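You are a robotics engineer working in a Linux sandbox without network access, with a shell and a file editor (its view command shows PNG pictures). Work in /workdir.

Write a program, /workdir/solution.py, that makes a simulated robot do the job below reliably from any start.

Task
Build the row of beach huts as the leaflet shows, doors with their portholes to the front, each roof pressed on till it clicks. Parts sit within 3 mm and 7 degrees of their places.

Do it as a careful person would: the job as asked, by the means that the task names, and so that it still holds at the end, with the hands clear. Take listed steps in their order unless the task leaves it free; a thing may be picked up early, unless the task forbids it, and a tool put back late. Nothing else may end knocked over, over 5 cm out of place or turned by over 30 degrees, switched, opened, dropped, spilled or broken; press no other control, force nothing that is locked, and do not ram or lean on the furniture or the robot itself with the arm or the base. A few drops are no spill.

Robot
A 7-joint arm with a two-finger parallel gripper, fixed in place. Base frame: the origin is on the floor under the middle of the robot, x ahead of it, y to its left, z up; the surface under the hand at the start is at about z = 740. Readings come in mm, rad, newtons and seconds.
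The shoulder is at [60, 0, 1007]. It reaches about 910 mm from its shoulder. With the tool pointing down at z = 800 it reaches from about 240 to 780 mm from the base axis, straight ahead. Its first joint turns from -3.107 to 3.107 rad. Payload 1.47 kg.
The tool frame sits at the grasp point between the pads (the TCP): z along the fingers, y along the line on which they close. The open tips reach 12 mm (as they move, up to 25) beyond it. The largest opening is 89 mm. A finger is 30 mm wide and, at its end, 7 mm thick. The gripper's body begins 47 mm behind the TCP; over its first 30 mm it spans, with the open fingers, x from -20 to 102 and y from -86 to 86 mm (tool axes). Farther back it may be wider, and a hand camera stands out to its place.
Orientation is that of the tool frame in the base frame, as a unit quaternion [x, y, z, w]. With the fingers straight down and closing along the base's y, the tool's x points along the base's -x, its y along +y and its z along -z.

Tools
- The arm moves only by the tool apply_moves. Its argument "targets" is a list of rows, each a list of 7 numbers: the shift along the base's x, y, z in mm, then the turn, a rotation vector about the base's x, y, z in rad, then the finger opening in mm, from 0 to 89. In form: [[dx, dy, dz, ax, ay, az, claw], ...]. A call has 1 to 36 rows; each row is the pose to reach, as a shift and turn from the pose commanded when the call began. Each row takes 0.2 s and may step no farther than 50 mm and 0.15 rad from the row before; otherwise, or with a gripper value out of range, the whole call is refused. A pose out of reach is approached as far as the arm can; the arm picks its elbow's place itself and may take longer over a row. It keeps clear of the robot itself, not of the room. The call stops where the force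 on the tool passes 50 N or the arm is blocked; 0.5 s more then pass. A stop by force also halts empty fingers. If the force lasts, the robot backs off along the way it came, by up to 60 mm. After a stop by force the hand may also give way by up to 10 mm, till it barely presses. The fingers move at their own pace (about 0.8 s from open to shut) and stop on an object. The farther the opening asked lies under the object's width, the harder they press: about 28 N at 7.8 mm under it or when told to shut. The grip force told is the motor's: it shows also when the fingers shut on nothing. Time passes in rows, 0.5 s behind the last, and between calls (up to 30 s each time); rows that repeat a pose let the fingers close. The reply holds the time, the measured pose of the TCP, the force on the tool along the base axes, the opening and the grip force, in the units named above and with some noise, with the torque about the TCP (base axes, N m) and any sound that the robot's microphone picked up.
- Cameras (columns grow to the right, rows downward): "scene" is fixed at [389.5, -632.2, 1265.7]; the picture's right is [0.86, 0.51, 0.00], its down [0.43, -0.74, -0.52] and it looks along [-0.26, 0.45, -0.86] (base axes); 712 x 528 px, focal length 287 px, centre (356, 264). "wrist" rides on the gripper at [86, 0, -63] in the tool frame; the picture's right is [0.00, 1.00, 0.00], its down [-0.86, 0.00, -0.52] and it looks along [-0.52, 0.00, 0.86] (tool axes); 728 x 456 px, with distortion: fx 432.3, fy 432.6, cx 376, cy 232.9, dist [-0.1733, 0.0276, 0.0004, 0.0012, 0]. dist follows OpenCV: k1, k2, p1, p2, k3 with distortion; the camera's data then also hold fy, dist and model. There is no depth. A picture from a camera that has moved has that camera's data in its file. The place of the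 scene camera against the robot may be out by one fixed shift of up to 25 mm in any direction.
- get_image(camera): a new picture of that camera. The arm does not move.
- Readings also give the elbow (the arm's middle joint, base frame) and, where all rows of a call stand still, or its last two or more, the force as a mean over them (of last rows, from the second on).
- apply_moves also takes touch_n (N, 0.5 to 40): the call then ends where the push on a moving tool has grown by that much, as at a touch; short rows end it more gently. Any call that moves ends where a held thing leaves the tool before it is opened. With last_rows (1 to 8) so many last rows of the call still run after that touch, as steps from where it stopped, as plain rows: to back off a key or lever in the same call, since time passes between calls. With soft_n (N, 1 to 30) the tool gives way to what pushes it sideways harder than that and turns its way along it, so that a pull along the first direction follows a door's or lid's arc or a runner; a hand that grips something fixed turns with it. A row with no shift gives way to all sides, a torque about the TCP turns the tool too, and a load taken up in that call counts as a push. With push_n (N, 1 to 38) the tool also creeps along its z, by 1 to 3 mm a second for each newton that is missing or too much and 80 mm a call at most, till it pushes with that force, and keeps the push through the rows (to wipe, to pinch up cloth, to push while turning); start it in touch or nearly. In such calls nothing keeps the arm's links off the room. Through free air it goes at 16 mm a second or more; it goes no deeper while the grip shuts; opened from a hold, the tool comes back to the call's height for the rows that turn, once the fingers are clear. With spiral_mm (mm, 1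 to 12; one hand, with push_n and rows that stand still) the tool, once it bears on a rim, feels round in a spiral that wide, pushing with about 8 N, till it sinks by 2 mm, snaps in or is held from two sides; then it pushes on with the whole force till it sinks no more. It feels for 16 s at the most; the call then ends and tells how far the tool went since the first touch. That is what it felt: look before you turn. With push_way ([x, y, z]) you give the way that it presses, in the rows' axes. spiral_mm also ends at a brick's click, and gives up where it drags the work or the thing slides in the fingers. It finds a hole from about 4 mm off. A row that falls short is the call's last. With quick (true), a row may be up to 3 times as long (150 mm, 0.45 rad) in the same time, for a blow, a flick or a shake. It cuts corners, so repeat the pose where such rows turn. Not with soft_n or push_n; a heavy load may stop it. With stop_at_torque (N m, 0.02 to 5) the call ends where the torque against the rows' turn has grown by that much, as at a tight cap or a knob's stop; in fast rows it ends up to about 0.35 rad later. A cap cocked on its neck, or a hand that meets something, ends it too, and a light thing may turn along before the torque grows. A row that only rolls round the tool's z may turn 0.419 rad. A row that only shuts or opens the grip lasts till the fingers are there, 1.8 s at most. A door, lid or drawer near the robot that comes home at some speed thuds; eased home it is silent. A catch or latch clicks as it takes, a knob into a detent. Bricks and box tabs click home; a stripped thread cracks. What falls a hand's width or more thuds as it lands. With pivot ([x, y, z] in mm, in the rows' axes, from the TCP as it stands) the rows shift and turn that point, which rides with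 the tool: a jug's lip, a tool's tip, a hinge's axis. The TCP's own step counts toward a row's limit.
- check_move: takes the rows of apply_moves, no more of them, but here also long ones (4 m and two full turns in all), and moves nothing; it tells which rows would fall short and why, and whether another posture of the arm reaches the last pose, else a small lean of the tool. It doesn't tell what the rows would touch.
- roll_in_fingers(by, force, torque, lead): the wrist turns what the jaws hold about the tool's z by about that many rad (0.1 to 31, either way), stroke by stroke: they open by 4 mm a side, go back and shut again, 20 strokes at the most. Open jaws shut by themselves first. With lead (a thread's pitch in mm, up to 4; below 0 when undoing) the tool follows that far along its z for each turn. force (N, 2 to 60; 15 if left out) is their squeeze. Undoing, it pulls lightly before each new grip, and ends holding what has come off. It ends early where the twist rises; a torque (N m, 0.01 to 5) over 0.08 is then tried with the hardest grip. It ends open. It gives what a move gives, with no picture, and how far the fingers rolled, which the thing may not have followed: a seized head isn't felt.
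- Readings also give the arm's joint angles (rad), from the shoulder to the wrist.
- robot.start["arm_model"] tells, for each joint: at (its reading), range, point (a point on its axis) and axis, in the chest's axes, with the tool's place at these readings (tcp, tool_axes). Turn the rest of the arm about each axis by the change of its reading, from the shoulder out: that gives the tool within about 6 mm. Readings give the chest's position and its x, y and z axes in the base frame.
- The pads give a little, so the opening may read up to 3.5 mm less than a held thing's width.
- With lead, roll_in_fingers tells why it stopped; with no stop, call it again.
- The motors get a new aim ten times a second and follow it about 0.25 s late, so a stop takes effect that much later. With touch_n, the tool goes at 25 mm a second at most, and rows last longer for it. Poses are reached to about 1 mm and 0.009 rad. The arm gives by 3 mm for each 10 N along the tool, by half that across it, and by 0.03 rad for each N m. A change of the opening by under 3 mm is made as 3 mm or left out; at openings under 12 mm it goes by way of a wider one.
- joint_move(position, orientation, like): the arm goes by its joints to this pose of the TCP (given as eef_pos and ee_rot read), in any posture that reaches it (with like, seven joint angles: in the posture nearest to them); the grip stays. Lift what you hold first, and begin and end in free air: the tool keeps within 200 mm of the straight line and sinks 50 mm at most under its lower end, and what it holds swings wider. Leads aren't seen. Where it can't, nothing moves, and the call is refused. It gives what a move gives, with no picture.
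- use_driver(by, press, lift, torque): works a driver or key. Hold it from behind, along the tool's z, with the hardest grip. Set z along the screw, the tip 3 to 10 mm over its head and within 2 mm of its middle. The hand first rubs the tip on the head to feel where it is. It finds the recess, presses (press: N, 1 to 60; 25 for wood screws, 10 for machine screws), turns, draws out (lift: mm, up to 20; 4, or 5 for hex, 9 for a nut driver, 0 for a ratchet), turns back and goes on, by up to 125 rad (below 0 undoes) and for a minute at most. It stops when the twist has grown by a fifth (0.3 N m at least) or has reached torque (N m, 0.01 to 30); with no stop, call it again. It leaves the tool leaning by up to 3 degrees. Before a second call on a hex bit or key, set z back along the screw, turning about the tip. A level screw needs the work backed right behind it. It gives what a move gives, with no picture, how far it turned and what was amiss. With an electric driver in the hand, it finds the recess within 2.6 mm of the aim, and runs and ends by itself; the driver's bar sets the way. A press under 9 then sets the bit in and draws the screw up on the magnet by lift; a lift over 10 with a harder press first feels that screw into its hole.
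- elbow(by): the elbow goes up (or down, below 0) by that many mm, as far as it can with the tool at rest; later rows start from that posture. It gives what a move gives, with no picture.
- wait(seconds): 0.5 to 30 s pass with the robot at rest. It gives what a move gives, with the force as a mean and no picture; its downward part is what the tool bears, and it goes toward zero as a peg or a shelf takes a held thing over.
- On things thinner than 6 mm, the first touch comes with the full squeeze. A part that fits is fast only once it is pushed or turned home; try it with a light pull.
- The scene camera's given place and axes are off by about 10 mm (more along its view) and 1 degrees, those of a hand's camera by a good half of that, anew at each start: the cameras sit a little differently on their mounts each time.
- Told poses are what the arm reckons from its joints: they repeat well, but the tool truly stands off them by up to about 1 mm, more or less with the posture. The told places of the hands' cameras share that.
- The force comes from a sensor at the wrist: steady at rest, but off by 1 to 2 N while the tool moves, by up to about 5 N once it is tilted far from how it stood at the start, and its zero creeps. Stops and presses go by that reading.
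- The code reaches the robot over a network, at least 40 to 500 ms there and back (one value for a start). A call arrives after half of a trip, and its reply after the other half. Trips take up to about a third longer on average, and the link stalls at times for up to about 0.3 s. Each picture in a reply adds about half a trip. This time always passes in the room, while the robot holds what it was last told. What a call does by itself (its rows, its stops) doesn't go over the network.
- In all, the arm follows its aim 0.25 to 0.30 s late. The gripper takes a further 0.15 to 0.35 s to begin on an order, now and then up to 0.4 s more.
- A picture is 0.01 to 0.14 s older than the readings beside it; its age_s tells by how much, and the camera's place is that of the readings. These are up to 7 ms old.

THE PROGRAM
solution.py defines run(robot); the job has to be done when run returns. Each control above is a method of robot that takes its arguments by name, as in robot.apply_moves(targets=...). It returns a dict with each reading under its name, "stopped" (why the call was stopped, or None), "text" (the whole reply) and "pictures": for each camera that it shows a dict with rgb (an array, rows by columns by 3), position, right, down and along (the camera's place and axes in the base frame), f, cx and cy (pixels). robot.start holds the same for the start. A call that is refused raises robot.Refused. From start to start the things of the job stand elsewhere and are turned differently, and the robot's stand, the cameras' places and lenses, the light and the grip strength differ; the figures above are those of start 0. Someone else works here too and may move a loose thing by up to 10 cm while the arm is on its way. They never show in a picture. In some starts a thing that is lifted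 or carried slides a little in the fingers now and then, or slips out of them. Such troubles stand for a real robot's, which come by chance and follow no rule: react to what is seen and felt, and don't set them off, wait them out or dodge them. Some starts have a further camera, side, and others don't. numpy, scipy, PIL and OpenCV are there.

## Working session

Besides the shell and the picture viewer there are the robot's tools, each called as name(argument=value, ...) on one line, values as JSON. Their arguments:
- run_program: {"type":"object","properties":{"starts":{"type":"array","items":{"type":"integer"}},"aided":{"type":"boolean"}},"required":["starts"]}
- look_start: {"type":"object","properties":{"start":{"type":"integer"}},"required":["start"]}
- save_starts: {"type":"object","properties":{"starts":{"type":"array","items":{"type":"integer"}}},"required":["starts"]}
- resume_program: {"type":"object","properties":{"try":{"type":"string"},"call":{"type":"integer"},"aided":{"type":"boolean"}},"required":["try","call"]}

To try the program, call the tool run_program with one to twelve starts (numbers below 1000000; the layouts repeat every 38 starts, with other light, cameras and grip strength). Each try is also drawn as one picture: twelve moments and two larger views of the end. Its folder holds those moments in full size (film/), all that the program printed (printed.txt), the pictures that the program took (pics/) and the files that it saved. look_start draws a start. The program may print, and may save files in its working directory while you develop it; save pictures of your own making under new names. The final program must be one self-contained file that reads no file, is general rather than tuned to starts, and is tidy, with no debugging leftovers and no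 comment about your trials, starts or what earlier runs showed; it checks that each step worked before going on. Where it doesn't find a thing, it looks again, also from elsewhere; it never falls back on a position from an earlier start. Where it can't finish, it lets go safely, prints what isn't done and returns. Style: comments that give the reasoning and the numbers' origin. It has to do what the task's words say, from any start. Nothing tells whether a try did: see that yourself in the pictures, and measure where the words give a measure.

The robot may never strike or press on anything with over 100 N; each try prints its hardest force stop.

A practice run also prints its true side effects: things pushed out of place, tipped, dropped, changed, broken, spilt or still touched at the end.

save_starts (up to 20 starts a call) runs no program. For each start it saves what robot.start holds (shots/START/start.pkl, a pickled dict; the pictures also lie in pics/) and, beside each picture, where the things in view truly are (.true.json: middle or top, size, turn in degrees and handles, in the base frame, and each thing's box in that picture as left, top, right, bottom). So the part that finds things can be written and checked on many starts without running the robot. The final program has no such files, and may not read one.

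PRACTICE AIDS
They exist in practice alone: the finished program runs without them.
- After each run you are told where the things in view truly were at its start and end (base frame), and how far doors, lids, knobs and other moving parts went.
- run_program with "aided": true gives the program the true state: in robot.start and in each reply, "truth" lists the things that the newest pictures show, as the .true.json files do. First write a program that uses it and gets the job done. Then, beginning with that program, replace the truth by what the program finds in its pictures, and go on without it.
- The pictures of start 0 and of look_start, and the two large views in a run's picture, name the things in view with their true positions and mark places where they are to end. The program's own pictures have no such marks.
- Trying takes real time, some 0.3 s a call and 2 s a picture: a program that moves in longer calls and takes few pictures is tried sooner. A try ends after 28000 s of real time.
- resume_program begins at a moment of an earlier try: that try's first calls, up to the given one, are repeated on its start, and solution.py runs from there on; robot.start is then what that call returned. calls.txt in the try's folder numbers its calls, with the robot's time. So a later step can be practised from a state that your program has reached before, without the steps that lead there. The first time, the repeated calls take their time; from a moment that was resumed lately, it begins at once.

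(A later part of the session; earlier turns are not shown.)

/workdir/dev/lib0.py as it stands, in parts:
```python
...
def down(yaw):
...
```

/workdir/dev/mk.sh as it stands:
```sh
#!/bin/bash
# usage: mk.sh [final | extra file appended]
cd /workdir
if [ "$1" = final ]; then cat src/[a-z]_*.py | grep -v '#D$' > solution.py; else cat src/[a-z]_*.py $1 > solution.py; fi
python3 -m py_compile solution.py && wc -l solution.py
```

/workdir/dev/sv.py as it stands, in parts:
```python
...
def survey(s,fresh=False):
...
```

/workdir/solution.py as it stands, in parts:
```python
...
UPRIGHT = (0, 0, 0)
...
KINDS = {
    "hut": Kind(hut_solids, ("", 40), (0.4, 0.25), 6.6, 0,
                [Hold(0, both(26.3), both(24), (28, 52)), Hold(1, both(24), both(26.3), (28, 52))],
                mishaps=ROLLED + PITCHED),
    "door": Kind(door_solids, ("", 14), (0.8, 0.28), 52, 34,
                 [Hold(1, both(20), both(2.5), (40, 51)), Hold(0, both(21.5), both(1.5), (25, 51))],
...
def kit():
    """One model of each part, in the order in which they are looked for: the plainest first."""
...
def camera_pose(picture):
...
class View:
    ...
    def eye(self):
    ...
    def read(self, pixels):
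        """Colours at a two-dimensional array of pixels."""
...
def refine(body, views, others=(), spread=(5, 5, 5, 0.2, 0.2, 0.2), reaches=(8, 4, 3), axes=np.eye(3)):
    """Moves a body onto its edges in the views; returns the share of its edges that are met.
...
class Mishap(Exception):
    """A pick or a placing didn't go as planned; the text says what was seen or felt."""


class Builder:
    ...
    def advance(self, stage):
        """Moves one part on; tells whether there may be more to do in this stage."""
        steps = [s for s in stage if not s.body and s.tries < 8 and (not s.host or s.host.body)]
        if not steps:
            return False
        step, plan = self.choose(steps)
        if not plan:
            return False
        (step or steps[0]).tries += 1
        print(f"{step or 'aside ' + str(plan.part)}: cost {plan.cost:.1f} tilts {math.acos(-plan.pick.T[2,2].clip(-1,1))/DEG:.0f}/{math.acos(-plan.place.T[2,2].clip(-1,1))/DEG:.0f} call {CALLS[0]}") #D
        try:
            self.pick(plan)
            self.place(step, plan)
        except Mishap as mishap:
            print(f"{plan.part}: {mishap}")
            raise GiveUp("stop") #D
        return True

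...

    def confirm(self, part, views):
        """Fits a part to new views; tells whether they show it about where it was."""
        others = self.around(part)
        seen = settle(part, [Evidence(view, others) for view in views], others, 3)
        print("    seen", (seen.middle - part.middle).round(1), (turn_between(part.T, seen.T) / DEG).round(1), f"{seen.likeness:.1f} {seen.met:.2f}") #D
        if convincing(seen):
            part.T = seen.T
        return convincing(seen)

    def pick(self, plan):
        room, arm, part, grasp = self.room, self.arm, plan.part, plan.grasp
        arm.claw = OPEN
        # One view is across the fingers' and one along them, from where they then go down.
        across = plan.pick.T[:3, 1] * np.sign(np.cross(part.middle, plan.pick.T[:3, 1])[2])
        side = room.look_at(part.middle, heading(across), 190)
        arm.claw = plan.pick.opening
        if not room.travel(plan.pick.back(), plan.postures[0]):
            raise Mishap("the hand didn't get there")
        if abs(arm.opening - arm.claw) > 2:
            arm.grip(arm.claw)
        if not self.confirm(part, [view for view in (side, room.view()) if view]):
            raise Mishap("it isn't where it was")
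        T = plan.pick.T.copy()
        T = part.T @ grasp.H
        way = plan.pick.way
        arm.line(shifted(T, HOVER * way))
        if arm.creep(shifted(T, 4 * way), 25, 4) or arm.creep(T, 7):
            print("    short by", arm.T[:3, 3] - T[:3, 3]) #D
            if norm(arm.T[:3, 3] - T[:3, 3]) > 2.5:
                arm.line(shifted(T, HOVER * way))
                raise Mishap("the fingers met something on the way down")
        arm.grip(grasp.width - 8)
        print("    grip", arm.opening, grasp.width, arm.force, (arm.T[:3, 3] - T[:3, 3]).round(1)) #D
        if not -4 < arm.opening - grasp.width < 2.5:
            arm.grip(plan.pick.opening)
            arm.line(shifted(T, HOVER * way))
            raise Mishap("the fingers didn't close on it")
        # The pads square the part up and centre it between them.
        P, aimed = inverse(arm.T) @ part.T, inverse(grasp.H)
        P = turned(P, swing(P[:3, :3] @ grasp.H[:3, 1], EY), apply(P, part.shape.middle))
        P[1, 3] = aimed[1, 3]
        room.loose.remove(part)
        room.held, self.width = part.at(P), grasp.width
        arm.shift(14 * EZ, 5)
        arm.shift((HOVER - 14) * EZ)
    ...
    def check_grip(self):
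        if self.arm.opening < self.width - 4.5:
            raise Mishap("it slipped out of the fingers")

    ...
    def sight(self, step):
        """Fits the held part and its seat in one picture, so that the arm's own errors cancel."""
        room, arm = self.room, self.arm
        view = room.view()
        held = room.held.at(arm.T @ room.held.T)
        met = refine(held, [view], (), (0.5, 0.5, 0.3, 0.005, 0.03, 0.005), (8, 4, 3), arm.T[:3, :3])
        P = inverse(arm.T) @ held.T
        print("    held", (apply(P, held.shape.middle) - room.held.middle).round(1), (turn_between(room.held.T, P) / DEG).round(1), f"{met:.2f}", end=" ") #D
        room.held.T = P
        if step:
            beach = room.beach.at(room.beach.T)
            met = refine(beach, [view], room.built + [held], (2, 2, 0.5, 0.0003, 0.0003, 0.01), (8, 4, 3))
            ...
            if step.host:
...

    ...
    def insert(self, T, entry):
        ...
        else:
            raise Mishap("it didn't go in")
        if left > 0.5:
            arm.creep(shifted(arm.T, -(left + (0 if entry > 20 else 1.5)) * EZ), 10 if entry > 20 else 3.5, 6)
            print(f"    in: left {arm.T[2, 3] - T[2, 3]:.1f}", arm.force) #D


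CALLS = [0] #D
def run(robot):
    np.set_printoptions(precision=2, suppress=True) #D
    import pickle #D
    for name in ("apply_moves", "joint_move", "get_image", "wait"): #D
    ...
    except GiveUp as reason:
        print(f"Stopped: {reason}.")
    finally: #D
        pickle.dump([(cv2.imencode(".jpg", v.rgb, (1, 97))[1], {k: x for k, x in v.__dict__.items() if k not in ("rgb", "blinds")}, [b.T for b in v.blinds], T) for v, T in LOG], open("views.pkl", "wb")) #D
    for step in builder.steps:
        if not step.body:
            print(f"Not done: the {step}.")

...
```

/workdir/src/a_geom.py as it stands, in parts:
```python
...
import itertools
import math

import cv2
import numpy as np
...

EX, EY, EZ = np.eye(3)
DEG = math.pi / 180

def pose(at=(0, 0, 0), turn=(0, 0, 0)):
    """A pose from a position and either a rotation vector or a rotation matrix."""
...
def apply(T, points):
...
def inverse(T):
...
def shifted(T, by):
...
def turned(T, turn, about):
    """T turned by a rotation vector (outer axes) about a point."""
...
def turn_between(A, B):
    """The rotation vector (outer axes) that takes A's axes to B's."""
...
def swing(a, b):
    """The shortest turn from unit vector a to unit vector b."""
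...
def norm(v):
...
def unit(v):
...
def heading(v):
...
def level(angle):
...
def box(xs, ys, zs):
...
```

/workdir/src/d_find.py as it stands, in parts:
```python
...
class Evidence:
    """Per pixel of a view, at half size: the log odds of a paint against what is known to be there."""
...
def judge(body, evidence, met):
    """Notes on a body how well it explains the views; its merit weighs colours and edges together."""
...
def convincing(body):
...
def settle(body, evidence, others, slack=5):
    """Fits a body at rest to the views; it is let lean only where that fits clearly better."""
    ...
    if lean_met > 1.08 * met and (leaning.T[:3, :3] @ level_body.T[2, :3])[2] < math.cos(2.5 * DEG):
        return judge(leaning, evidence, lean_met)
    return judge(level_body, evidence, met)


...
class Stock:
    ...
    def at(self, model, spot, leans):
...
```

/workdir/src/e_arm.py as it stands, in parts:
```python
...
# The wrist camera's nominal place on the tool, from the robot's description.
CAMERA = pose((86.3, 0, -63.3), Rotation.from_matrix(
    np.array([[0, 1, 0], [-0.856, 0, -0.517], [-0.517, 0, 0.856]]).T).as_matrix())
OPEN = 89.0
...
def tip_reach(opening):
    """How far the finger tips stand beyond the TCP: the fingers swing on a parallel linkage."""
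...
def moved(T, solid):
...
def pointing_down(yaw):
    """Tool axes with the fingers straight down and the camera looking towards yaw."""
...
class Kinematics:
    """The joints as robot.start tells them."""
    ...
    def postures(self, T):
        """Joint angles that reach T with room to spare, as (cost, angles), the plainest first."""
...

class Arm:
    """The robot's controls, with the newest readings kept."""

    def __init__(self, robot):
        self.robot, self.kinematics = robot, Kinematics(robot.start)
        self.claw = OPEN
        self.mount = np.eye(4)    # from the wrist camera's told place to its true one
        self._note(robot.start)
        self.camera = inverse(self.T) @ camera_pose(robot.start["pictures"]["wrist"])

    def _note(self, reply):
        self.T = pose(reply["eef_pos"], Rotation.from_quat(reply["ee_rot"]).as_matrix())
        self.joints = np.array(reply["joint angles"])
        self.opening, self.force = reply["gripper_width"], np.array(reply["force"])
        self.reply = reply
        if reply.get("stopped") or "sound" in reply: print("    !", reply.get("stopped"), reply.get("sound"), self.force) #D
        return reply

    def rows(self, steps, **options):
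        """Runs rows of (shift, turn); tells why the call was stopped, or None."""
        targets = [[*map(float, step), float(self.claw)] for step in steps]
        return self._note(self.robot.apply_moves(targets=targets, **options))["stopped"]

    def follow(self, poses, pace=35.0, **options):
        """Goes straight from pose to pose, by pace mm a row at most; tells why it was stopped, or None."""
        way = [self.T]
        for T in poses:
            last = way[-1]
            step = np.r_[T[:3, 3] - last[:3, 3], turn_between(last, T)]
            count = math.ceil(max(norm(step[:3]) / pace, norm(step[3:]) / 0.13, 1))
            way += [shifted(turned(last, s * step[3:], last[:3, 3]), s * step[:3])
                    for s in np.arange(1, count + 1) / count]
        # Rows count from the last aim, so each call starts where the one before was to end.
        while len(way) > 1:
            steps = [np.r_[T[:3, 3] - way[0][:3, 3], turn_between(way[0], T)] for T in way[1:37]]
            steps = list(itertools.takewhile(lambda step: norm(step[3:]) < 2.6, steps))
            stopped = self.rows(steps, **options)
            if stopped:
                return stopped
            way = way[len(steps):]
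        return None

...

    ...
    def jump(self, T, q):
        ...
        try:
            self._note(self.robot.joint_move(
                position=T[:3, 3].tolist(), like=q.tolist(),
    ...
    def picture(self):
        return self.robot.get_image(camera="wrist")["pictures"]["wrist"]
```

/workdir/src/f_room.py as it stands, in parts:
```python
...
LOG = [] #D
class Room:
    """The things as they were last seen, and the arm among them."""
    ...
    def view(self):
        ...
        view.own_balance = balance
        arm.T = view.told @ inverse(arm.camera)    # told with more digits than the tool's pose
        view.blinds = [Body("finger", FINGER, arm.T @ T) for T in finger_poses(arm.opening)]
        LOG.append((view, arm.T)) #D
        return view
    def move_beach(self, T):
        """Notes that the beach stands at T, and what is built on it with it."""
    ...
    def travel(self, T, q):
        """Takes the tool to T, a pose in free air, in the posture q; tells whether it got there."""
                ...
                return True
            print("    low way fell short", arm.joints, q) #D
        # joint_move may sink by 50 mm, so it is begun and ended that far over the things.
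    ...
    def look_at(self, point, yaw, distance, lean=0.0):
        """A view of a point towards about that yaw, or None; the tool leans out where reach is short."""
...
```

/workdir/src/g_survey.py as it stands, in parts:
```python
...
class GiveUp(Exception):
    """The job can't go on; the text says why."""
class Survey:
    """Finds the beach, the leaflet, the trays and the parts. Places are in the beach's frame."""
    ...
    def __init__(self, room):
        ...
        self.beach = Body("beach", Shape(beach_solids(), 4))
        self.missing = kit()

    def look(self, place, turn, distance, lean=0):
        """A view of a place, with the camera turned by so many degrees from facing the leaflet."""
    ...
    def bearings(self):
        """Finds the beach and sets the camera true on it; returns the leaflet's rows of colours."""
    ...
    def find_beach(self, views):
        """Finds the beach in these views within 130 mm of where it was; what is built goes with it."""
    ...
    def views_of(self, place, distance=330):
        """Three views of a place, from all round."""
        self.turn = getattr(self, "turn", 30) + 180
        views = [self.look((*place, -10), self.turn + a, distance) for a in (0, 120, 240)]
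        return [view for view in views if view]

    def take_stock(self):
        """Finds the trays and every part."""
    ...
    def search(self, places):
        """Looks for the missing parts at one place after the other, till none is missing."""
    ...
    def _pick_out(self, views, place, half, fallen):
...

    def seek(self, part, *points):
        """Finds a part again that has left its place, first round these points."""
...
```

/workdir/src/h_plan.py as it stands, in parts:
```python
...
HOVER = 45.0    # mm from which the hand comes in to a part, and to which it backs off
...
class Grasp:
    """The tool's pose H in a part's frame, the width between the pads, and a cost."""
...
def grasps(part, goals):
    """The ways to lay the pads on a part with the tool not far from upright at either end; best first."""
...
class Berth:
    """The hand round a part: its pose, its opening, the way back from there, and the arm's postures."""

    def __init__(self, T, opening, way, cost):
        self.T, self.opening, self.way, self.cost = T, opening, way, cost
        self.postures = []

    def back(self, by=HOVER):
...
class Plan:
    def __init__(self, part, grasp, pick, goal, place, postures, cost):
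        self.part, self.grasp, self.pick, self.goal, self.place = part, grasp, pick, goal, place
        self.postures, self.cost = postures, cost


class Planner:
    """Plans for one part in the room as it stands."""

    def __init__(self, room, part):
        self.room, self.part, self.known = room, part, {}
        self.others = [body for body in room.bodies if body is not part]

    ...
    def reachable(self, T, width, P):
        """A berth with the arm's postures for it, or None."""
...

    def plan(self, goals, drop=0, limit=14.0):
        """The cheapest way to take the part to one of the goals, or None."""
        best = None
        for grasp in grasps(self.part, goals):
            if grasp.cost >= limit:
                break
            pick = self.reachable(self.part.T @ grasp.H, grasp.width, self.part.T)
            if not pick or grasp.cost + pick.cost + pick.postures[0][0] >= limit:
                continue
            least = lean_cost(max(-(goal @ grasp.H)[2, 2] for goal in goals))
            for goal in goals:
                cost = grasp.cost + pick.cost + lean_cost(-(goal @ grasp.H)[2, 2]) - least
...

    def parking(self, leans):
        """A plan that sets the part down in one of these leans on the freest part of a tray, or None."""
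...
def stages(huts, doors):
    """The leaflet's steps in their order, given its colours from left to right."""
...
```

```bash
cd /workdir
python3 - <<'E'
p='src/e_arm.py'; s=open(p).read()
a=s.index('class Arm:')
s=s[:a]+'''class Arm:
    """The robot's controls, with the newest readings kept.

    T is the tool's pose as the wrist camera's data tell it, since all things are measured by
    that camera; the tool's own reading stands off it by up to a millimetre. The arm comes to rest
    within half a millimetre of its aim, now on this side and now on that, so moves are reckoned
    from the aim, which follows the readings only slowly.
    """

    def __init__(self, robot):
        self.robot, self.kinematics = robot, Kinematics(robot.start)
        self.claw = OPEN
        self.mount = np.eye(4)    # from the wrist camera's told place to its true one
        self.offset = np.zeros(3)
        self.clicks = 0
        self._note(robot.start)
        self.aim = self.T

    def _note(self, reply):
        self.T = pose(reply["eef_pos"] + self.offset, Rotation.from_quat(reply["ee_rot"]).as_matrix())
        self.joints, self.opening = np.array(reply["joint angles"]), reply["gripper_width"]
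        self.force = np.array(reply["force"])
        self.clicks += bool(re.search("heard:.*(snap|click)", reply["text"]))
        if "heard" in reply["text"] or (reply["stopped"] and "as was asked" not in reply["stopped"]): log("    !", reply["stopped"], re.findall("heard:.*", reply["text"]), self.force, self.opening, CALLS[0]) #D
        return reply["stopped"]

    def _reckon(self, aim):
        if not self.is_at(aim, 2.5):
            self.aim = self.T
        elif norm(self.force) > 2.5:    # a contact holds the tool off its aim
            self.aim = aim
        else:
            self.aim = shifted(turned(aim, 0.25 * turn_between(aim, self.T), aim[:3, 3]),
                               0.25 * (self.T - aim)[:3, 3])

    def rows(self, poses, **options):
        """Runs one row for each pose; tells why the call was stopped, or None."""
        start = self.aim
        steps = [np.r_[(T - start)[:3, 3], turn_between(start, T), self.claw].tolist() for T in poses]
        stopped, aim = self._note(self.robot.apply_moves(targets=steps, **options)), poses[-1]
        if stopped or "push_n" in options:    # the aim stays on its line, as far along as the tool got
            along = unit((aim - start)[:3, 3]) if stopped else start[:3, 2]
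            aim = shifted(aim, along * (along @ (self.T - aim)[:3, 3]))
        self._reckon(aim)
        return stopped

    def follow(self, poses, pace=35.0, **options):
        """Goes straight from pose to pose, by pace mm a row at most; tells why it was stopped, or None."""
        way = [self.aim]
        for T in poses:
            last = way[-1]
            step = np.r_[(T - last)[:3, 3], turn_between(last, T)]
            count = math.ceil(max(norm(step[:3]) / pace, norm(step[3:]) / 0.13, 1))
            way += [shifted(turned(last, s * step[3:], last[:3, 3]), s * step[:3])
                    for s in np.arange(1, count + 1) / count]
        way = way[1:] + way[-1:] * (0 if options else 2)    # two rows more let the arm settle
        while way:
            # A call's turns are rotation vectors, which must stay short of half a turn.
            batch = list(itertools.takewhile(lambda T: norm(turn_between(self.aim, T)) < 2.6, way[:36]))
            stopped = self.rows(batch, **options)
            way = way[len(batch):]
            if stopped or not self.is_at(batch[-1], 2.5) and way:
                return stopped or "fell short"
        return None

    def line(self, T, pace=35.0):
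        return self.follow([T], pace)

    def shift(self, by, pace=35.0):
        return self.line(shifted(self.aim, by), pace)

    def creep(self, T, speed=3.5, touch=3.0):
        """Goes to T at so many mm a second, but stops at a touch; tells whether there was one."""
        return bool(self.follow([T], 0.2 * speed, touch_n=touch))

    def press(self, force):
        self.rows([self.aim] * 8, push_n=force)

    def jump(self, T, q):
        """Goes to T by the joints; tells whether it got there."""
        try:
            self._note(self.robot.joint_move(
                position=(T[:3, 3] - self.offset).tolist(), like=q.tolist(),
                orientation=Rotation.from_matrix(T[:3, :3]).as_quat().tolist()))
        except self.robot.Refused:
            return False
        self._reckon(T)
        return self.is_at(T, 8)

    def is_at(self, T, within=4.0):
        return norm((self.T - T)[:3, 3]) < within and norm(turn_between(self.T, T)) < 0.01 * within

    def grip(self, claw):
        self.claw = float(np.clip(claw, 0, OPEN))
        self.rows([self.aim] * 3)

    def picture(self):
        picture = self.robot.get_image(camera="wrist")["pictures"]["wrist"]
        T = camera_pose(picture) @ inverse(CAMERA)
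        change = (T - self.T)[:3, 3]
        self.T, self.aim, self.offset = T, shifted(self.aim, change), self.offset + change
        return picture

'''
s=s.replace('CAMERA = pose((86.3, 0, -63.3)','CAMERA = pose((86.4, 0, -63.4)')
open(p,'w').write(s)
p='src/a_geom.py'; s=open(p).read()
s=s.replace('import math\n','import math\nimport re\n')
s=s.replace('EX, EY, EZ = np.eye(3)\n','''CALLS = [0] #D
def log(*a, **k): print(*a, **k, file=open("log.txt", "a")) #D
EX, EY, EZ = np.eye(3)
''')
open(p,'w').write(s)
p='src/f_room.py'; s=open(p).read()
s=s.replace('''        arm.T = view.told @ inverse(arm.camera)    # told with more digits than the tool's pose
''','').replace('print("    low','log("    low').replace('LOG.append((view, arm.T))','LOG.append((view, arm.T, CALLS[0], [(b.kind, b.colour, b.T) for b in self.bodies], self.held and (self.held.kind, self.held.colour, self.held.T)))')
open(p,'w').write(s)

p='src/d_find.py'; s=open(p).read()
s=s.replace('''        return judge(leaning, evidence, lean_met)
    return judge(level_body, evidence, met)
''','''        level_body, met = leaning, lean_met
    fits = [judge(level_body, evidence, met)]
    if body.kind == "door":    # its outline is the same either way round; only the porthole's colours tell
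        fits.append(judge(body.at(level_body.T @ pose(turn=math.pi * EZ)), evidence, met))
    return max(fits, key=lambda fit: fit.likeness)
''')
open(p,'w').write(s)

p='src/g_survey.py'; s=open(p).read()
s=s.replace('print(','log(')
s=s.replace('''        self.missing = kit()
''','''        self.missing = kit()
        self.turns = itertools.cycle((30, 210, 70, 250))    # no place is seen twice from the same sides
''')
s=s.replace('''        self.turn = getattr(self, "turn", 30) + 180
        views = [self.look((*place, -10), self.turn + a, distance) for a in (0, 120, 240)]
''','''        first = next(self.turns)
        views = [self.look((*place, -10), first + a, distance) for a in (0, 120, 240)]
''')
a=s.index('    def seek(')
s=s[:a]+'''    def confirm(self, part, views):
        """Fits a part to new views; tells whether they show it about where it was."""
        others = [body for body in self.room.bodies if body is not part]
        seen = settle(part, [Evidence(view, others) for view in views], others, 3)
        log("    seen", part, (seen.middle - part.middle).round(1), (turn_between(part.T, seen.T) / DEG).round(1), f"{seen.likeness:.1f} {seen.met:.2f}") #D
        if convincing(seen):
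            part.T = seen.T
        return convincing(seen)

    def check_beach(self, views, others=()):
        """Fits the beach to new views, and finds it again if it has been moved."""
        room = self.room
        beach = room.beach.at(room.beach.T)
        met = refine(beach, views, [*room.built, *others], (2, 2, 0.3, 0.0003, 0.0003, 0.01), (8, 4, 3))
        log("    beach", (beach.middle - room.beach.middle).round(1), f"{met:.2f}") #D
        if met > 0.3:
            room.move_beach(beach.T)
            return True
        for _ in range(3):
            views = self.views_of((0, 0), 380)
            if views and self.find_beach(views) > 0.3:
                return False
        raise GiveUp("the beach wasn't found again")

    def review(self, point):
        """Takes stock anew round a point where something went amiss, and farther off if need be."""
        room = self.room
        place = apply(inverse(room.beach.T), point)[:2]
        views = self.views_of(place, 290)
        for part in [part for part in room.loose if norm(part.middle - point) < 110]:
            if not (views and self.confirm(part, views)):
                room.loose.remove(part)
                self.missing.append(part)
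        if self.missing:
            self._pick_out(views, place, (200, 200), True)
        self.search([place + 130 * level(a)[:2] for a in (0.8, 2.4, 3.9, 5.5)])
        self.search(sorted(self.NEAR + self.FAR, key=lambda other: norm(other - place)))

'''
open(p,'w').write(s)

p='src/h_plan.py'; s=open(p).read()
s=s.replace('''    def plan(self, goals, drop=0, limit=14.0):
        """The cheapest way to take the part to one of the goals, or None."""
        best = None
        for grasp in grasps(self.part, goals):
            if grasp.cost >= limit:
                break
            pick = self.reachable(self.part.T @ grasp.H, grasp.width, self.part.T)
''','''    def plan(self, goals, drop=0, limit=14.0):
        """The cheapest way to take the part to one of the goals, or None."""
        best, arm = None, self.room.arm
        for grasp in [self.grasp] if self.grasp else grasps(self.part, goals):
            if grasp.cost >= limit:
                break
            if self.grasp:
                pick = Berth(arm.T, arm.opening, EZ, 0, [(0, arm.joints)])
            else:
                pick = self.reachable(self.part.T @ grasp.H, grasp.width, self.part.T)
''')
s=s.replace('''    """Plans for one part in the room as it stands."""

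    def __init__(self, room, part):
        self.room, self.part, self.known = room, part, {}
''','''    """Plans for one part in the room as it stands; a grasp is given if it is in the hand already."""

    def __init__(self, room, part, grasp=None):
        self.room, self.part, self.grasp, self.known = room, part, grasp, {}
''')
s=s.replace('''    def __init__(self, T, opening, way, cost):
        self.T, self.opening, self.way, self.cost = T, opening, way, cost
        self.postures = []
''','''    def __init__(self, T, opening, way, cost, postures=()):
        self.T, self.opening, self.way, self.cost, self.postures = T, opening, way, cost, postures
''')
s=s.replace('''        self.postures, self.cost = postures, cost

''','''        self.postures, self.cost = postures, cost
        self.rise = (place.T - goal @ grasp.H)[2, 3]    # how far short of the goal the part is let go

''',1)
s=s.replace('''    def parking(self, leans):''','''    def aside(self):
        """A plan that leaves the part in the open and as near upright as one move can, or None."""
        kind = KINDS[self.part.kind]
        for low, high in ((0, 1), (60, 100), (100, 181)):
            leans = [lean for lean in kind.rests + kind.mishaps if low <= norm(np.array(lean)) < high]
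            # What stands on a thin peg would topple.
            if leans and (low or self.part.kind not in ("finial", "parasol")):
                plan = self._parking(leans)
                if plan:
                    return plan
        return self._parking([UPRIGHT])

    def _parking(self, leans):''')
open(p,'w').write(s)
E
cat > src/i_build.py <<'E'

# ----------------------------------------------------------------------------------------
# Building
# ----------------------------------------------------------------------------------------


class Mishap(Exception):
    """A pick or a placing didn't go as planned; the text says what was seen or felt."""


class Builder:
    TRIES = 8

    def __init__(self, robot):
        self.room = Room(robot)
        self.arm, self.survey = self.room.arm, Survey(self.room)
        self.steps = []
        self.width = 0.0    # of the part in the hand

    def build(self):
        plan = stages(*self.survey.bearings())
        self.steps = [step for stage in plan for step in stage]
        self.survey.take_stock()
        for stage in plan:
            while self.advance(stage):
                pass

    def goals(self, step):
        """The poses in which a part sits right, one for each of its turns that look alike."""
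        seat, folds = (step.host.body if step.host else self.room.beach).T @ step.seat, KINDS[step.kind].folds
        return [seat @ pose(turn=2 * math.pi * i / folds * EZ) for i in range(folds)]

    def choose(self, steps):
        """The next move as (step, plan, whether it only sets the part down elsewhere), or None."""
        room = self.room
        pairs = [(step, Planner(room, part)) for part in room.loose
                 for step in [s for s in steps if (s.kind, s.colour) == (part.kind, part.colour)][:1]]
        pairs.sort(key=lambda pair: (pair[0].tries, steps.index(pair[0])))
        # Parts that are easy to get at go first, which makes room for the others.
        for limit in (2.6, 4.5, 7.5):
            for step, planner in pairs:
                plan = planner.plan(self.goals(step), KINDS[step.kind].drop, limit)
                if plan:
                    return step, plan, False
        for step, planner in pairs:
            plan = planner.aside()
            if plan:
                return step, plan, True
        # What can't be got at may be hemmed in by another part.
        for step, planner in pairs:
            for other in sorted(room.loose, key=lambda p: norm(p.middle - planner.part.middle))[1:4]:
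                plan = norm(other.middle - planner.part.middle) < 90 and Planner(room, other).aside()
                if plan:
                    return step, plan, True
        return None

    def advance(self, stage):
        """Moves one part on; tells whether there may be more to do in this stage."""
        steps = [s for s in stage if not s.body and s.tries < self.TRIES and (not s.host or s.host.body)]
        move = steps and self.choose(steps)
        if not move:
            return False
        step, plan, aside = move
        step.tries += 1
        log(f"{step}{' aside ' + str(plan.part) if aside else ''}: cost {plan.cost:.1f} tilts {math.acos(-plan.pick.T[2,2].clip(-1,1))/DEG:.0f}/{math.acos(-plan.place.T[2,2].clip(-1,1))/DEG:.0f} w{plan.grasp.width} rise {plan.rise:.0f} call {CALLS[0]} view {len(LOG)}") #D
        try:
            if self.pick(plan):
                self.set_aside(plan) if aside else self.place(step, plan)
        except Mishap as mishap:
            print(f"{plan.part}: {mishap}; trying again.")
            log(f"  MISHAP {plan.part}: {mishap} call {CALLS[0]} view {len(LOG)}") #D
            self.recover(plan.part)
        return True

    def recover(self, part):
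        """Frees the hand and finds out how things lie now."""
        room, arm = self.room, self.arm
        arm.shift(40 * EZ, 10)
        if room.held and self.gripping():
            try:
                return self.set_aside(self.planner().aside())
            except Mishap:
                if room.held and self.gripping():
                    raise GiveUp(f"no place was found to set the {part} down") from None
        if room.held:
            self.survey.missing.append(room.held)
            room.held = None
        arm.claw = OPEN
        self.survey.review(self.trouble)

    # -- taking a part ---------------------------------------------------------------------

    def pick(self, plan):
        """Takes a part up; tells False if a close look shows that it calls for another plan."""
        room, arm, part, grasp, way = self.room, self.arm, plan.part, plan.grasp, plan.pick.way
        self.trouble, arm.claw = part.middle, OPEN
        # One view is across the fingers, and one along them from where they then go down.
        across = plan.pick.T[:3, 1] * np.sign(np.cross(part.middle, plan.pick.T[:3, 1])[2])
        side = room.look_at(part.middle, heading(across), 190)
        arm.claw = plan.pick.opening
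        if not room.travel(plan.pick.back(), plan.postures[0]):
            raise Mishap("the hand didn't get there")
        if abs(arm.opening - arm.claw) > 2:
            arm.grip(arm.claw)
        before = part.T
        if not self.survey.confirm(part, [view for view in (side, room.view()) if view]):
            raise Mishap("it isn't where it was")
        if KINDS[part.kind].round:    # a round part's spin needn't be followed
            change = swing(before[:3, 2], part.T[:3, 2])
        else:
            change = turn_between(before, part.T)
        centre = apply(before, part.shape.middle)
        T = shifted(turned(plan.pick.T, change, centre), part.middle - centre)
        if norm(part.middle - centre) > 4 or norm(change) > 8 * DEG:
            return False
        arm.line(shifted(T, HOVER * way))
        if arm.creep(shifted(T, 4 * way), 25, 4) or arm.creep(T, 7):
            log("    short by", arm.T[:3, 3] - T[:3, 3], arm.force) #D
            if not arm.is_at(T, 2.5):
                arm.line(shifted(T, HOVER * way), 10)
                raise Mishap("the fingers met something on the way down")
            arm.shift(0.6 * way)
        # 8 mm under the width gives the hardest grip, and a lost part then shows as a narrower opening.
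        arm.grip(grasp.width - 8)
        log("    grip", arm.opening, grasp.width, arm.force, (arm.T[:3, 3] - T[:3, 3]).round(1)) #D
        if not -3.6 < arm.opening - grasp.width < 2.5:
            arm.grip(plan.pick.opening)
            arm.line(shifted(T, HOVER * way), 10)
            raise Mishap("the fingers didn't close on it")
        # The pads square the part up and centre it between them.
        P = inverse(T) @ part.T
        P = shifted(P, (inverse(arm.T) @ T)[:3, 3] * (1, 0, 1))
        room.loose.remove(part)
        room.held, self.width = part.at(P), arm.opening
        self.carry(arm.shift(14 * EZ, 5) or arm.shift((HOVER - 14) * EZ))
        return True

    def gripping(self):
        return self.arm.opening > self.width - 3

    def carry(self, stopped):
        """Checks a move with a part in the hand."""
        if not self.gripping():
            self.trouble = apply(self.arm.T, self.room.held.middle) * (1, 1, 0) + self.room.table * EZ
            raise Mishap("it slipped out of the fingers")
        if stopped:
            raise Mishap("the hand was stopped on its way")

    def planner(self):
        held = self.room.held
        return Planner(self.room, held.at(self.arm.T @ held.T), Grasp(inverse(held.T), round(self.width, 1), 0))

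    def fit_held(self, view):
        """Fits the part in the hand to a view, and returns it posed in the room.

        Flat pads leave it free only to slide along them and to turn about the line on which they close.
        """
        room, T = self.room, self.arm.T
        held, axes = room.held.at(T @ room.held.T), T[:3, :3]
        evidence = [Evidence(view, room.bodies)]

        def fit(P, slide, turn):
            body = held.at(P)
            met = refine(body, [view], (), (slide, 0.5, slide, 0.005, turn, 0.005), (8, 4, 3), axes)
            return judge(body, evidence, met)

        firm, tries = fit(held.T, 0.35, 0.03), []
        steps = np.linspace(-12, 12, 13)
        shifts = box(steps, [0], steps) @ axes.T
        for angle in range(-48, 49, 8):
            body = held.at(turned(held.T, angle * DEG * axes[:, 1], apply(T, 15 * EZ)))
            score = evidence[0].score(body, shifts, held.shape.radius / 14)[0]
            score = score - 0.002 * abs(score.max()) * norm(shifts)
            tries.append((score.max(), shifted(body.T, shifts[score.argmax()])))
        tries = [P for _, P in sorted(tries, key=lambda t: -t[0])[:3]]
        slid = max((fit(P, 3, 0.2) for P in [held.T, *tries]), key=lambda body: body.met)
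        best = slid if slid.met > 1.2 * firm.met and slid.likeness > firm.likeness - 0.3 else firm
        log("    held", *(f"{((b.middle - held.middle) @ axes).round(1)} {turn_between(held.T, b.T) @ axes[:, 1] / DEG:.1f} {b.likeness:.1f} {b.met:.2f} |" for b in (firm, slid)), "SLID" * (best is slid)) #D
        room.held.T = inverse(T) @ best.T
        return best

    # -- setting it down -------------------------------------------------------------------

    def let_go(self, plan, P):
        """Opens the fingers and backs off; tells whether the part is then seen at about the pose P."""
        room, arm = self.room, self.arm
        part, self.trouble = room.held.at(P), P[:3, 3]
        arm.shift(0.5 * EZ)
        arm.grip(plan.place.opening)
        room.held = None
        room.loose.append(part)
        arm.shift(10 * plan.place.way, 5) or arm.shift((HOVER - 10) * plan.place.way)
        return part

    def set_aside(self, plan):
        room, arm = self.room, self.arm
        if not plan:
            raise Mishap("there is no room for it")
        self.carry(not room.travel(shifted(plan.place.T, 35 * EZ), plan.postures[1]))
        self.fit_held(room.view())
        T = plan.goal @ inverse(room.held.T)
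        self.carry(arm.line(shifted(T, 35 * EZ)))
        arm.creep(shifted(T, 6 * EZ), 25) or arm.creep(shifted(T, -6 * EZ))
        self.carry(None)
        part = self.let_go(plan, arm.T @ room.held.T)
        if not self.survey.confirm(part, [room.view()]):
            raise Mishap("it didn't stay as it was set down")

    def sight(self, step, plan):
        """Fits the held part and its seat in one picture, so that the arm's own errors cancel,
        and plans anew on that. Tells also whether the beach was still where it had been."""
        room = self.room
        view = room.view()
        held = self.fit_held(view)
        still = self.survey.check_beach([view], [held])
        if still and step.host:
            host = step.host.body
            others = [body for body in room.built if body is not host]
            old = host.middle #D
            met = refine(host, [view], others + [held], (1, 1, 0.1, 0.001, 0.001, 0.02), (5, 3, 3))
            log("    host", (host.middle - old).round(1), f"{met:.2f}") #D
        planner, goals = self.planner(), self.goals(step)
        goals.sort(key=lambda goal: norm(turn_between(goal, plan.goal)))
        plan = planner.plan(goals[:1], KINDS[step.kind].drop) or planner.plan(goals, KINDS[step.kind].drop)
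        if not plan:
            raise Mishap("it can't be put in as it is held")
        return plan, still

    def place(self, step, plan):
        room, arm, kind = self.room, self.arm, KINDS[step.kind]
        # It is sighted from 30 and then from 5 mm over its seat's mouth; again while the aim still changes.
        height = 30
        for _ in range(6):
            over = shifted(plan.place.T, (kind.depth - plan.rise + height) * EZ)
            self.carry(arm.line(over) if height < 30 else not room.travel(over, plan.postures[1]))
            last, (plan, still) = plan, self.sight(step, plan)
            change = norm((plan.goal @ plan.grasp.H - last.goal @ last.grasp.H)[:3, 3])
            change += 30 * norm(turn_between(plan.place.T, last.place.T))
            if still and height < 30 and change < 2.5:
                break
            height = 5 if still and change < 12 else 30
        else:
            raise Mishap("it couldn't be lined up")
        clicks = arm.clicks
        self.insert(plan.place.T, kind.depth - plan.rise, plan.rise)
        part = self.let_go(plan, plan.goal)
        if step.kind == "roof" and arm.clicks == clicks:
            self.press(part, plan.place.T)
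        self.verify(step, part)

    def insert(self, T, entry, rise):
        """Lowers the held part by entry mm from its seat's mouth to T.

        Seats have about 0.5 mm of play, as much as the arm's scatter; so where the part comes
        down on the rim, it is lifted and tried again on rings of 0.7, 1.4 and 2.1 mm.
        """
        arm = self.arm
        taps = [0.7 * ring * level(2.4 * i) for ring, count in ((0, 2), (1, 6), (2, 9), (3, 11)) for i in range(count)]
        for tap in taps:
            here = shifted(T, tap)
            self.carry(arm.line(shifted(here, (entry + 2.5) * EZ)))
            arm.creep(shifted(here, max(entry - 6, -1.5) * EZ), touch=4)
            self.carry(None)
            left = (arm.T - T)[2, 3]
            log(f"    tap {(tap @ T[:3, :3])[:2].round(1)} left {left:.1f} of {entry:.1f}", arm.force, ((arm.T - here)[:3, 3] * (1, 1, 0) @ T[:3, :3])[:2].round(1)) #D
            if left < max(entry - 2.8, 1.0):
                break
        else:
            raise Mishap("it didn't go in")
        if left > 4:
            arm.creep(shifted(here, 2 * EZ), 12, 8)
        if (arm.T - T)[2, 3] > 0.5:
            arm.creep(shifted(here, -2 * EZ), touch=8)
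            log(f"    in: left {arm.T[2, 3] - T[2, 3]:.1f}", arm.force) #D
        self.carry(None)

    def press(self, roof, T):
        """Presses a roof on with the finger tips on its ridge; held by its gables it would slide in them."""
        room, arm = self.room, self.arm
        ridge = roof.T[:3, 1] * np.sign(roof.T[:3, 1] @ T[:3, 1])
        T = pose(apply(roof.T, (22.2 + tip_reach(20)) * EZ), pointing_down(heading(ridge) - math.pi / 2))
        arm.claw, clicks = 20, arm.clicks
        if arm.line(shifted(T, 25 * EZ)):
            raise Mishap("the hand was stopped on its way")
        arm.creep(shifted(T, 9 * EZ), 25) or arm.creep(shifted(T, -2 * EZ))
        log("    ridge at", (arm.T - T)[2, 3].round(1), end=" ") #D
        for force in (18, 28, 38, 38):
            if arm.clicks == clicks and (arm.T - T)[2, 3] < 5.5:
                arm.press(force)
                log("pressed", force, (arm.T - T)[:3, 3].round(1), arm.force, end=" ") #D
        arm.line(shifted(T, 30 * EZ), 6)
        log() #D
        if arm.clicks == clicks:
            raise Mishap("it didn't click")

    def verify(self, step, part):
        room = self.room
        view = room.view()
        seen = self.survey.confirm(part, [view])
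        goal = min(self.goals(step), key=lambda goal: norm(turn_between(goal, part.T)))
        log("    sits", (inverse(goal) @ part.T)[:3, 3].round(1), (turn_between(goal, part.T) / DEG).round(1)) #D
        part.T = goal
        room.loose.remove(part)
        room.built.append(part)
        step.body = part


def run(robot):
    np.set_printoptions(precision=2, suppress=True) #D
    import pickle #D
    for name in ("apply_moves", "joint_move", "get_image", "wait"): #D
        def counted(f=getattr(robot, name), **k): #D
            r = f(**k); CALLS[0] += 1; return r #D
        setattr(robot, name, counted) #D
    builder = Builder(robot)
    try:
        builder.build()
    except GiveUp as reason:
        print(f"Stopped: {reason}.")
    finally: #D
        pickle.dump([(cv2.imencode(".jpg", v.rgb.astype(np.uint8), (1, 97))[1], {k: x for k, x in v.__dict__.items() if k not in ("rgb", "blinds")}, [b.T for b in v.blinds], *rest) for v, *rest in LOG], open("views.pkl", "wb")) #D
    for step in builder.steps:
        if not step.body:
            print(f"Not done: the {step}.")
E
dev/mk.sh; python3 -m pyflakes solution.py 2>&1 | head
```

```text
2062 solution.py
python3.13: No module named pyflakes
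```

run_program(starts=[20,8])

```text
start 20: the program ran to its end; ended at 1560 s after 709 calls; force stops 0; side effects: hut finial3 is still touched; picture: runs/013_start20/film.png
truly, at the start (base frame, mm): model beach middle [481.0, -347.0, 756.0], turned -146.0 degrees; red beach hut middle [570.0, -118.0, 774.0], turned -134.0 degrees; yellow hut door middle [293.0, -477.0, 775.0], turned -135.0 degrees; yellow beach hut middle [630.0, 69.0, 774.0], turned -134.0 degrees; blue hut door middle [336.0, -520.0, 775.0], turned -135.0 degrees; finial middle [167.0, -477.0, 768.0], turned 171.0 degrees; green beach hut middle [507.0, -57.0, 774.0], turned -134.0 degrees; red hut door middle [244.0, -527.0, 775.0], turned -135.0 degrees; finial middle [237.0, -489.0, 768.0], turned -35.0 degrees; blue beach hut middle [569.0, 6.0, 774.0], turned -134.0 degrees; green hut door middle [286.0, -569.0, 775.0], turned -135.0 degrees; finial middle [195.0, -438.0, 768.0], turned 51.0 degrees; rowing boat middle [191.0, -396.0, 764.0], turned -135.0 degrees; gull post middle [182.0, -659.0, 776.0], turned 135.0 degrees; parasol middle [106.0, -559.0, 778.0], turned 43.0 degrees; lifebuoy middle [125.0, -373.0, 745.0], turned 2.0 degrees
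truly, at the end (base frame, mm): model beach middle [481.0, -347.0, 756.0], turned -146.0 degrees; red beach hut middle [596.0, -318.0, 786.0], turned -146.0 degrees; yellow hut door middle [584.0, -301.0, 785.0], turned -146.0 degrees; finial middle [532.0, -70.0, 768.0], turned 175.0 degrees; yellow beach hut middle [534.0, -359.0, 786.0], turned -146.0 degrees; blue hut door middle [523.0, -342.0, 785.0], turned -146.0 degrees; finial middle [167.0, -477.0, 768.0], turned 171.0 degrees; green beach hut middle [473.0, -400.0, 786.0], turned -146.0 degrees; red hut door middle [461.0, -384.0, 785.0], turned -146.0 degrees; finial middle [237.0, -489.0, 768.0], turned -35.0 degrees; blue beach hut middle [411.0, -441.0, 786.0], turned -146.0 degrees; green hut door middle [400.0, -425.0, 785.0], turned -146.0 degrees; finial middle [539.0, -446.0, 953.0], turned -117.0 degrees; rowing boat middle [191.0, -396.0, 764.0], turned -135.0 degrees; gull post middle [182.0, -659.0, 776.0], turned 135.0 degrees; parasol middle [106.0, -559.0, 778.0], turned 43.0 degrees
roof: it didn't go in; trying again.
roof: it didn't go in; trying again.
roof: it didn't go in; trying again.
finial: it can't be put in as it is held; trying again.
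Stopped: the beach wasn't found again.
Not done: the finial on the roof on the red hut.
Not done: the finial on the roof on the yellow hut.
Not done: the finial on the roof on the green hut.
Not done: the finial on the roof on the blue hut.
Not done: the boat.
Not done: the buoy.
Not done: the parasol.
Not done: the gull.

start 8: the program ran to its end; ended at 702 s after 342 calls; force stops 0; side effects: hut roof3 is still touched; picture: runs/013_start8/film.png
truly, at the start (base frame, mm): model beach middle [387.0, -368.0, 756.0], turned -137.0 degrees; red beach hut middle [511.0, -166.0, 774.0], turned -132.0 degrees; yellow hut door middle [187.0, -513.0, 775.0], turned -135.0 degrees; finial middle [-50.0, -586.0, 758.0], turned 29.0 degrees; yellow beach hut middle [563.0, 23.0, 774.0], turned -132.0 degrees; blue hut door middle [230.0, -555.0, 775.0], turned -135.0 degrees; finial middle [120.0, -488.0, 770.0], turned -135.0 degrees; green beach hut middle [446.0, -108.0, 774.0], turned -132.0 degrees; red hut door middle [138.0, -562.0, 775.0], turned -135.0 degrees; finial middle [88.0, -520.0, 770.0], turned -135.0 degrees; blue beach hut middle [504.0, -43.0, 774.0], turned -132.0 degrees; green hut door middle [180.0, -605.0, 775.0], turned -135.0 degrees; finial middle [85.0, -582.0, 768.0], turned 49.0 degrees; rowing boat middle [132.0, -294.0, 751.0], turned 103.0 degrees; gull post middle [57.0, -688.0, 776.0], turned 43.0 degrees; parasol middle [277.0, -595.0, 770.0], turned -82.0 degrees
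truly, at the end (base frame, mm): model beach middle [437.0, -423.0, 756.0], turned -139.0 degrees; red beach hut middle [549.0, -412.0, 789.0], turned -132.0 degrees; yellow hut door middle [544.0, -412.0, 835.0], turned -148.0 degrees; finial middle [-50.0, -585.0, 758.0], turned 29.0 degrees; yellow beach hut middle [485.0, -433.0, 789.0], turned -136.0 degrees; blue hut door middle [471.0, -418.0, 787.0], turned -136.0 degrees; finial middle [120.0, -488.0, 770.0], turned -135.0 degrees; green beach hut middle [436.0, -477.0, 786.0], turned -139.0 degrees; red hut door middle [423.0, -462.0, 785.0], turned -140.0 degrees; finial middle [88.0, -520.0, 770.0], turned -135.0 degrees; blue beach hut middle [380.0, -526.0, 786.0], turned -139.0 degrees; green hut door middle [367.0, -511.0, 785.0], turned -139.0 degrees; finial middle [85.0, -582.0, 768.0], turned 49.0 degrees; rowing boat middle [132.0, -294.0, 751.0], turned 103.0 degrees; gull post middle [57.0, -688.0, 776.0], turned 43.0 degrees; parasol middle [277.0, -595.0, 770.0], turned -82.0 degrees
red door: it slipped out of the fingers; trying again.
roof: the hand was stopped on its way; trying again.
Stopped: no place was found to set the roof down.
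Not done: the roof on the red hut.
Not done: the roof on the yellow hut.
Not done: the roof on the green hut.
Not done: the roof on the blue hut.
Not done: the finial on the roof on the red hut.
Not done: the finial on the roof on the yellow hut.
Not done: the finial on the roof on the green hut.
Not done: the finial on the roof on the blue hut.
Not done: the boat.
Not done: the buoy.
Not done: the parasol.
Not done: the gull.
```

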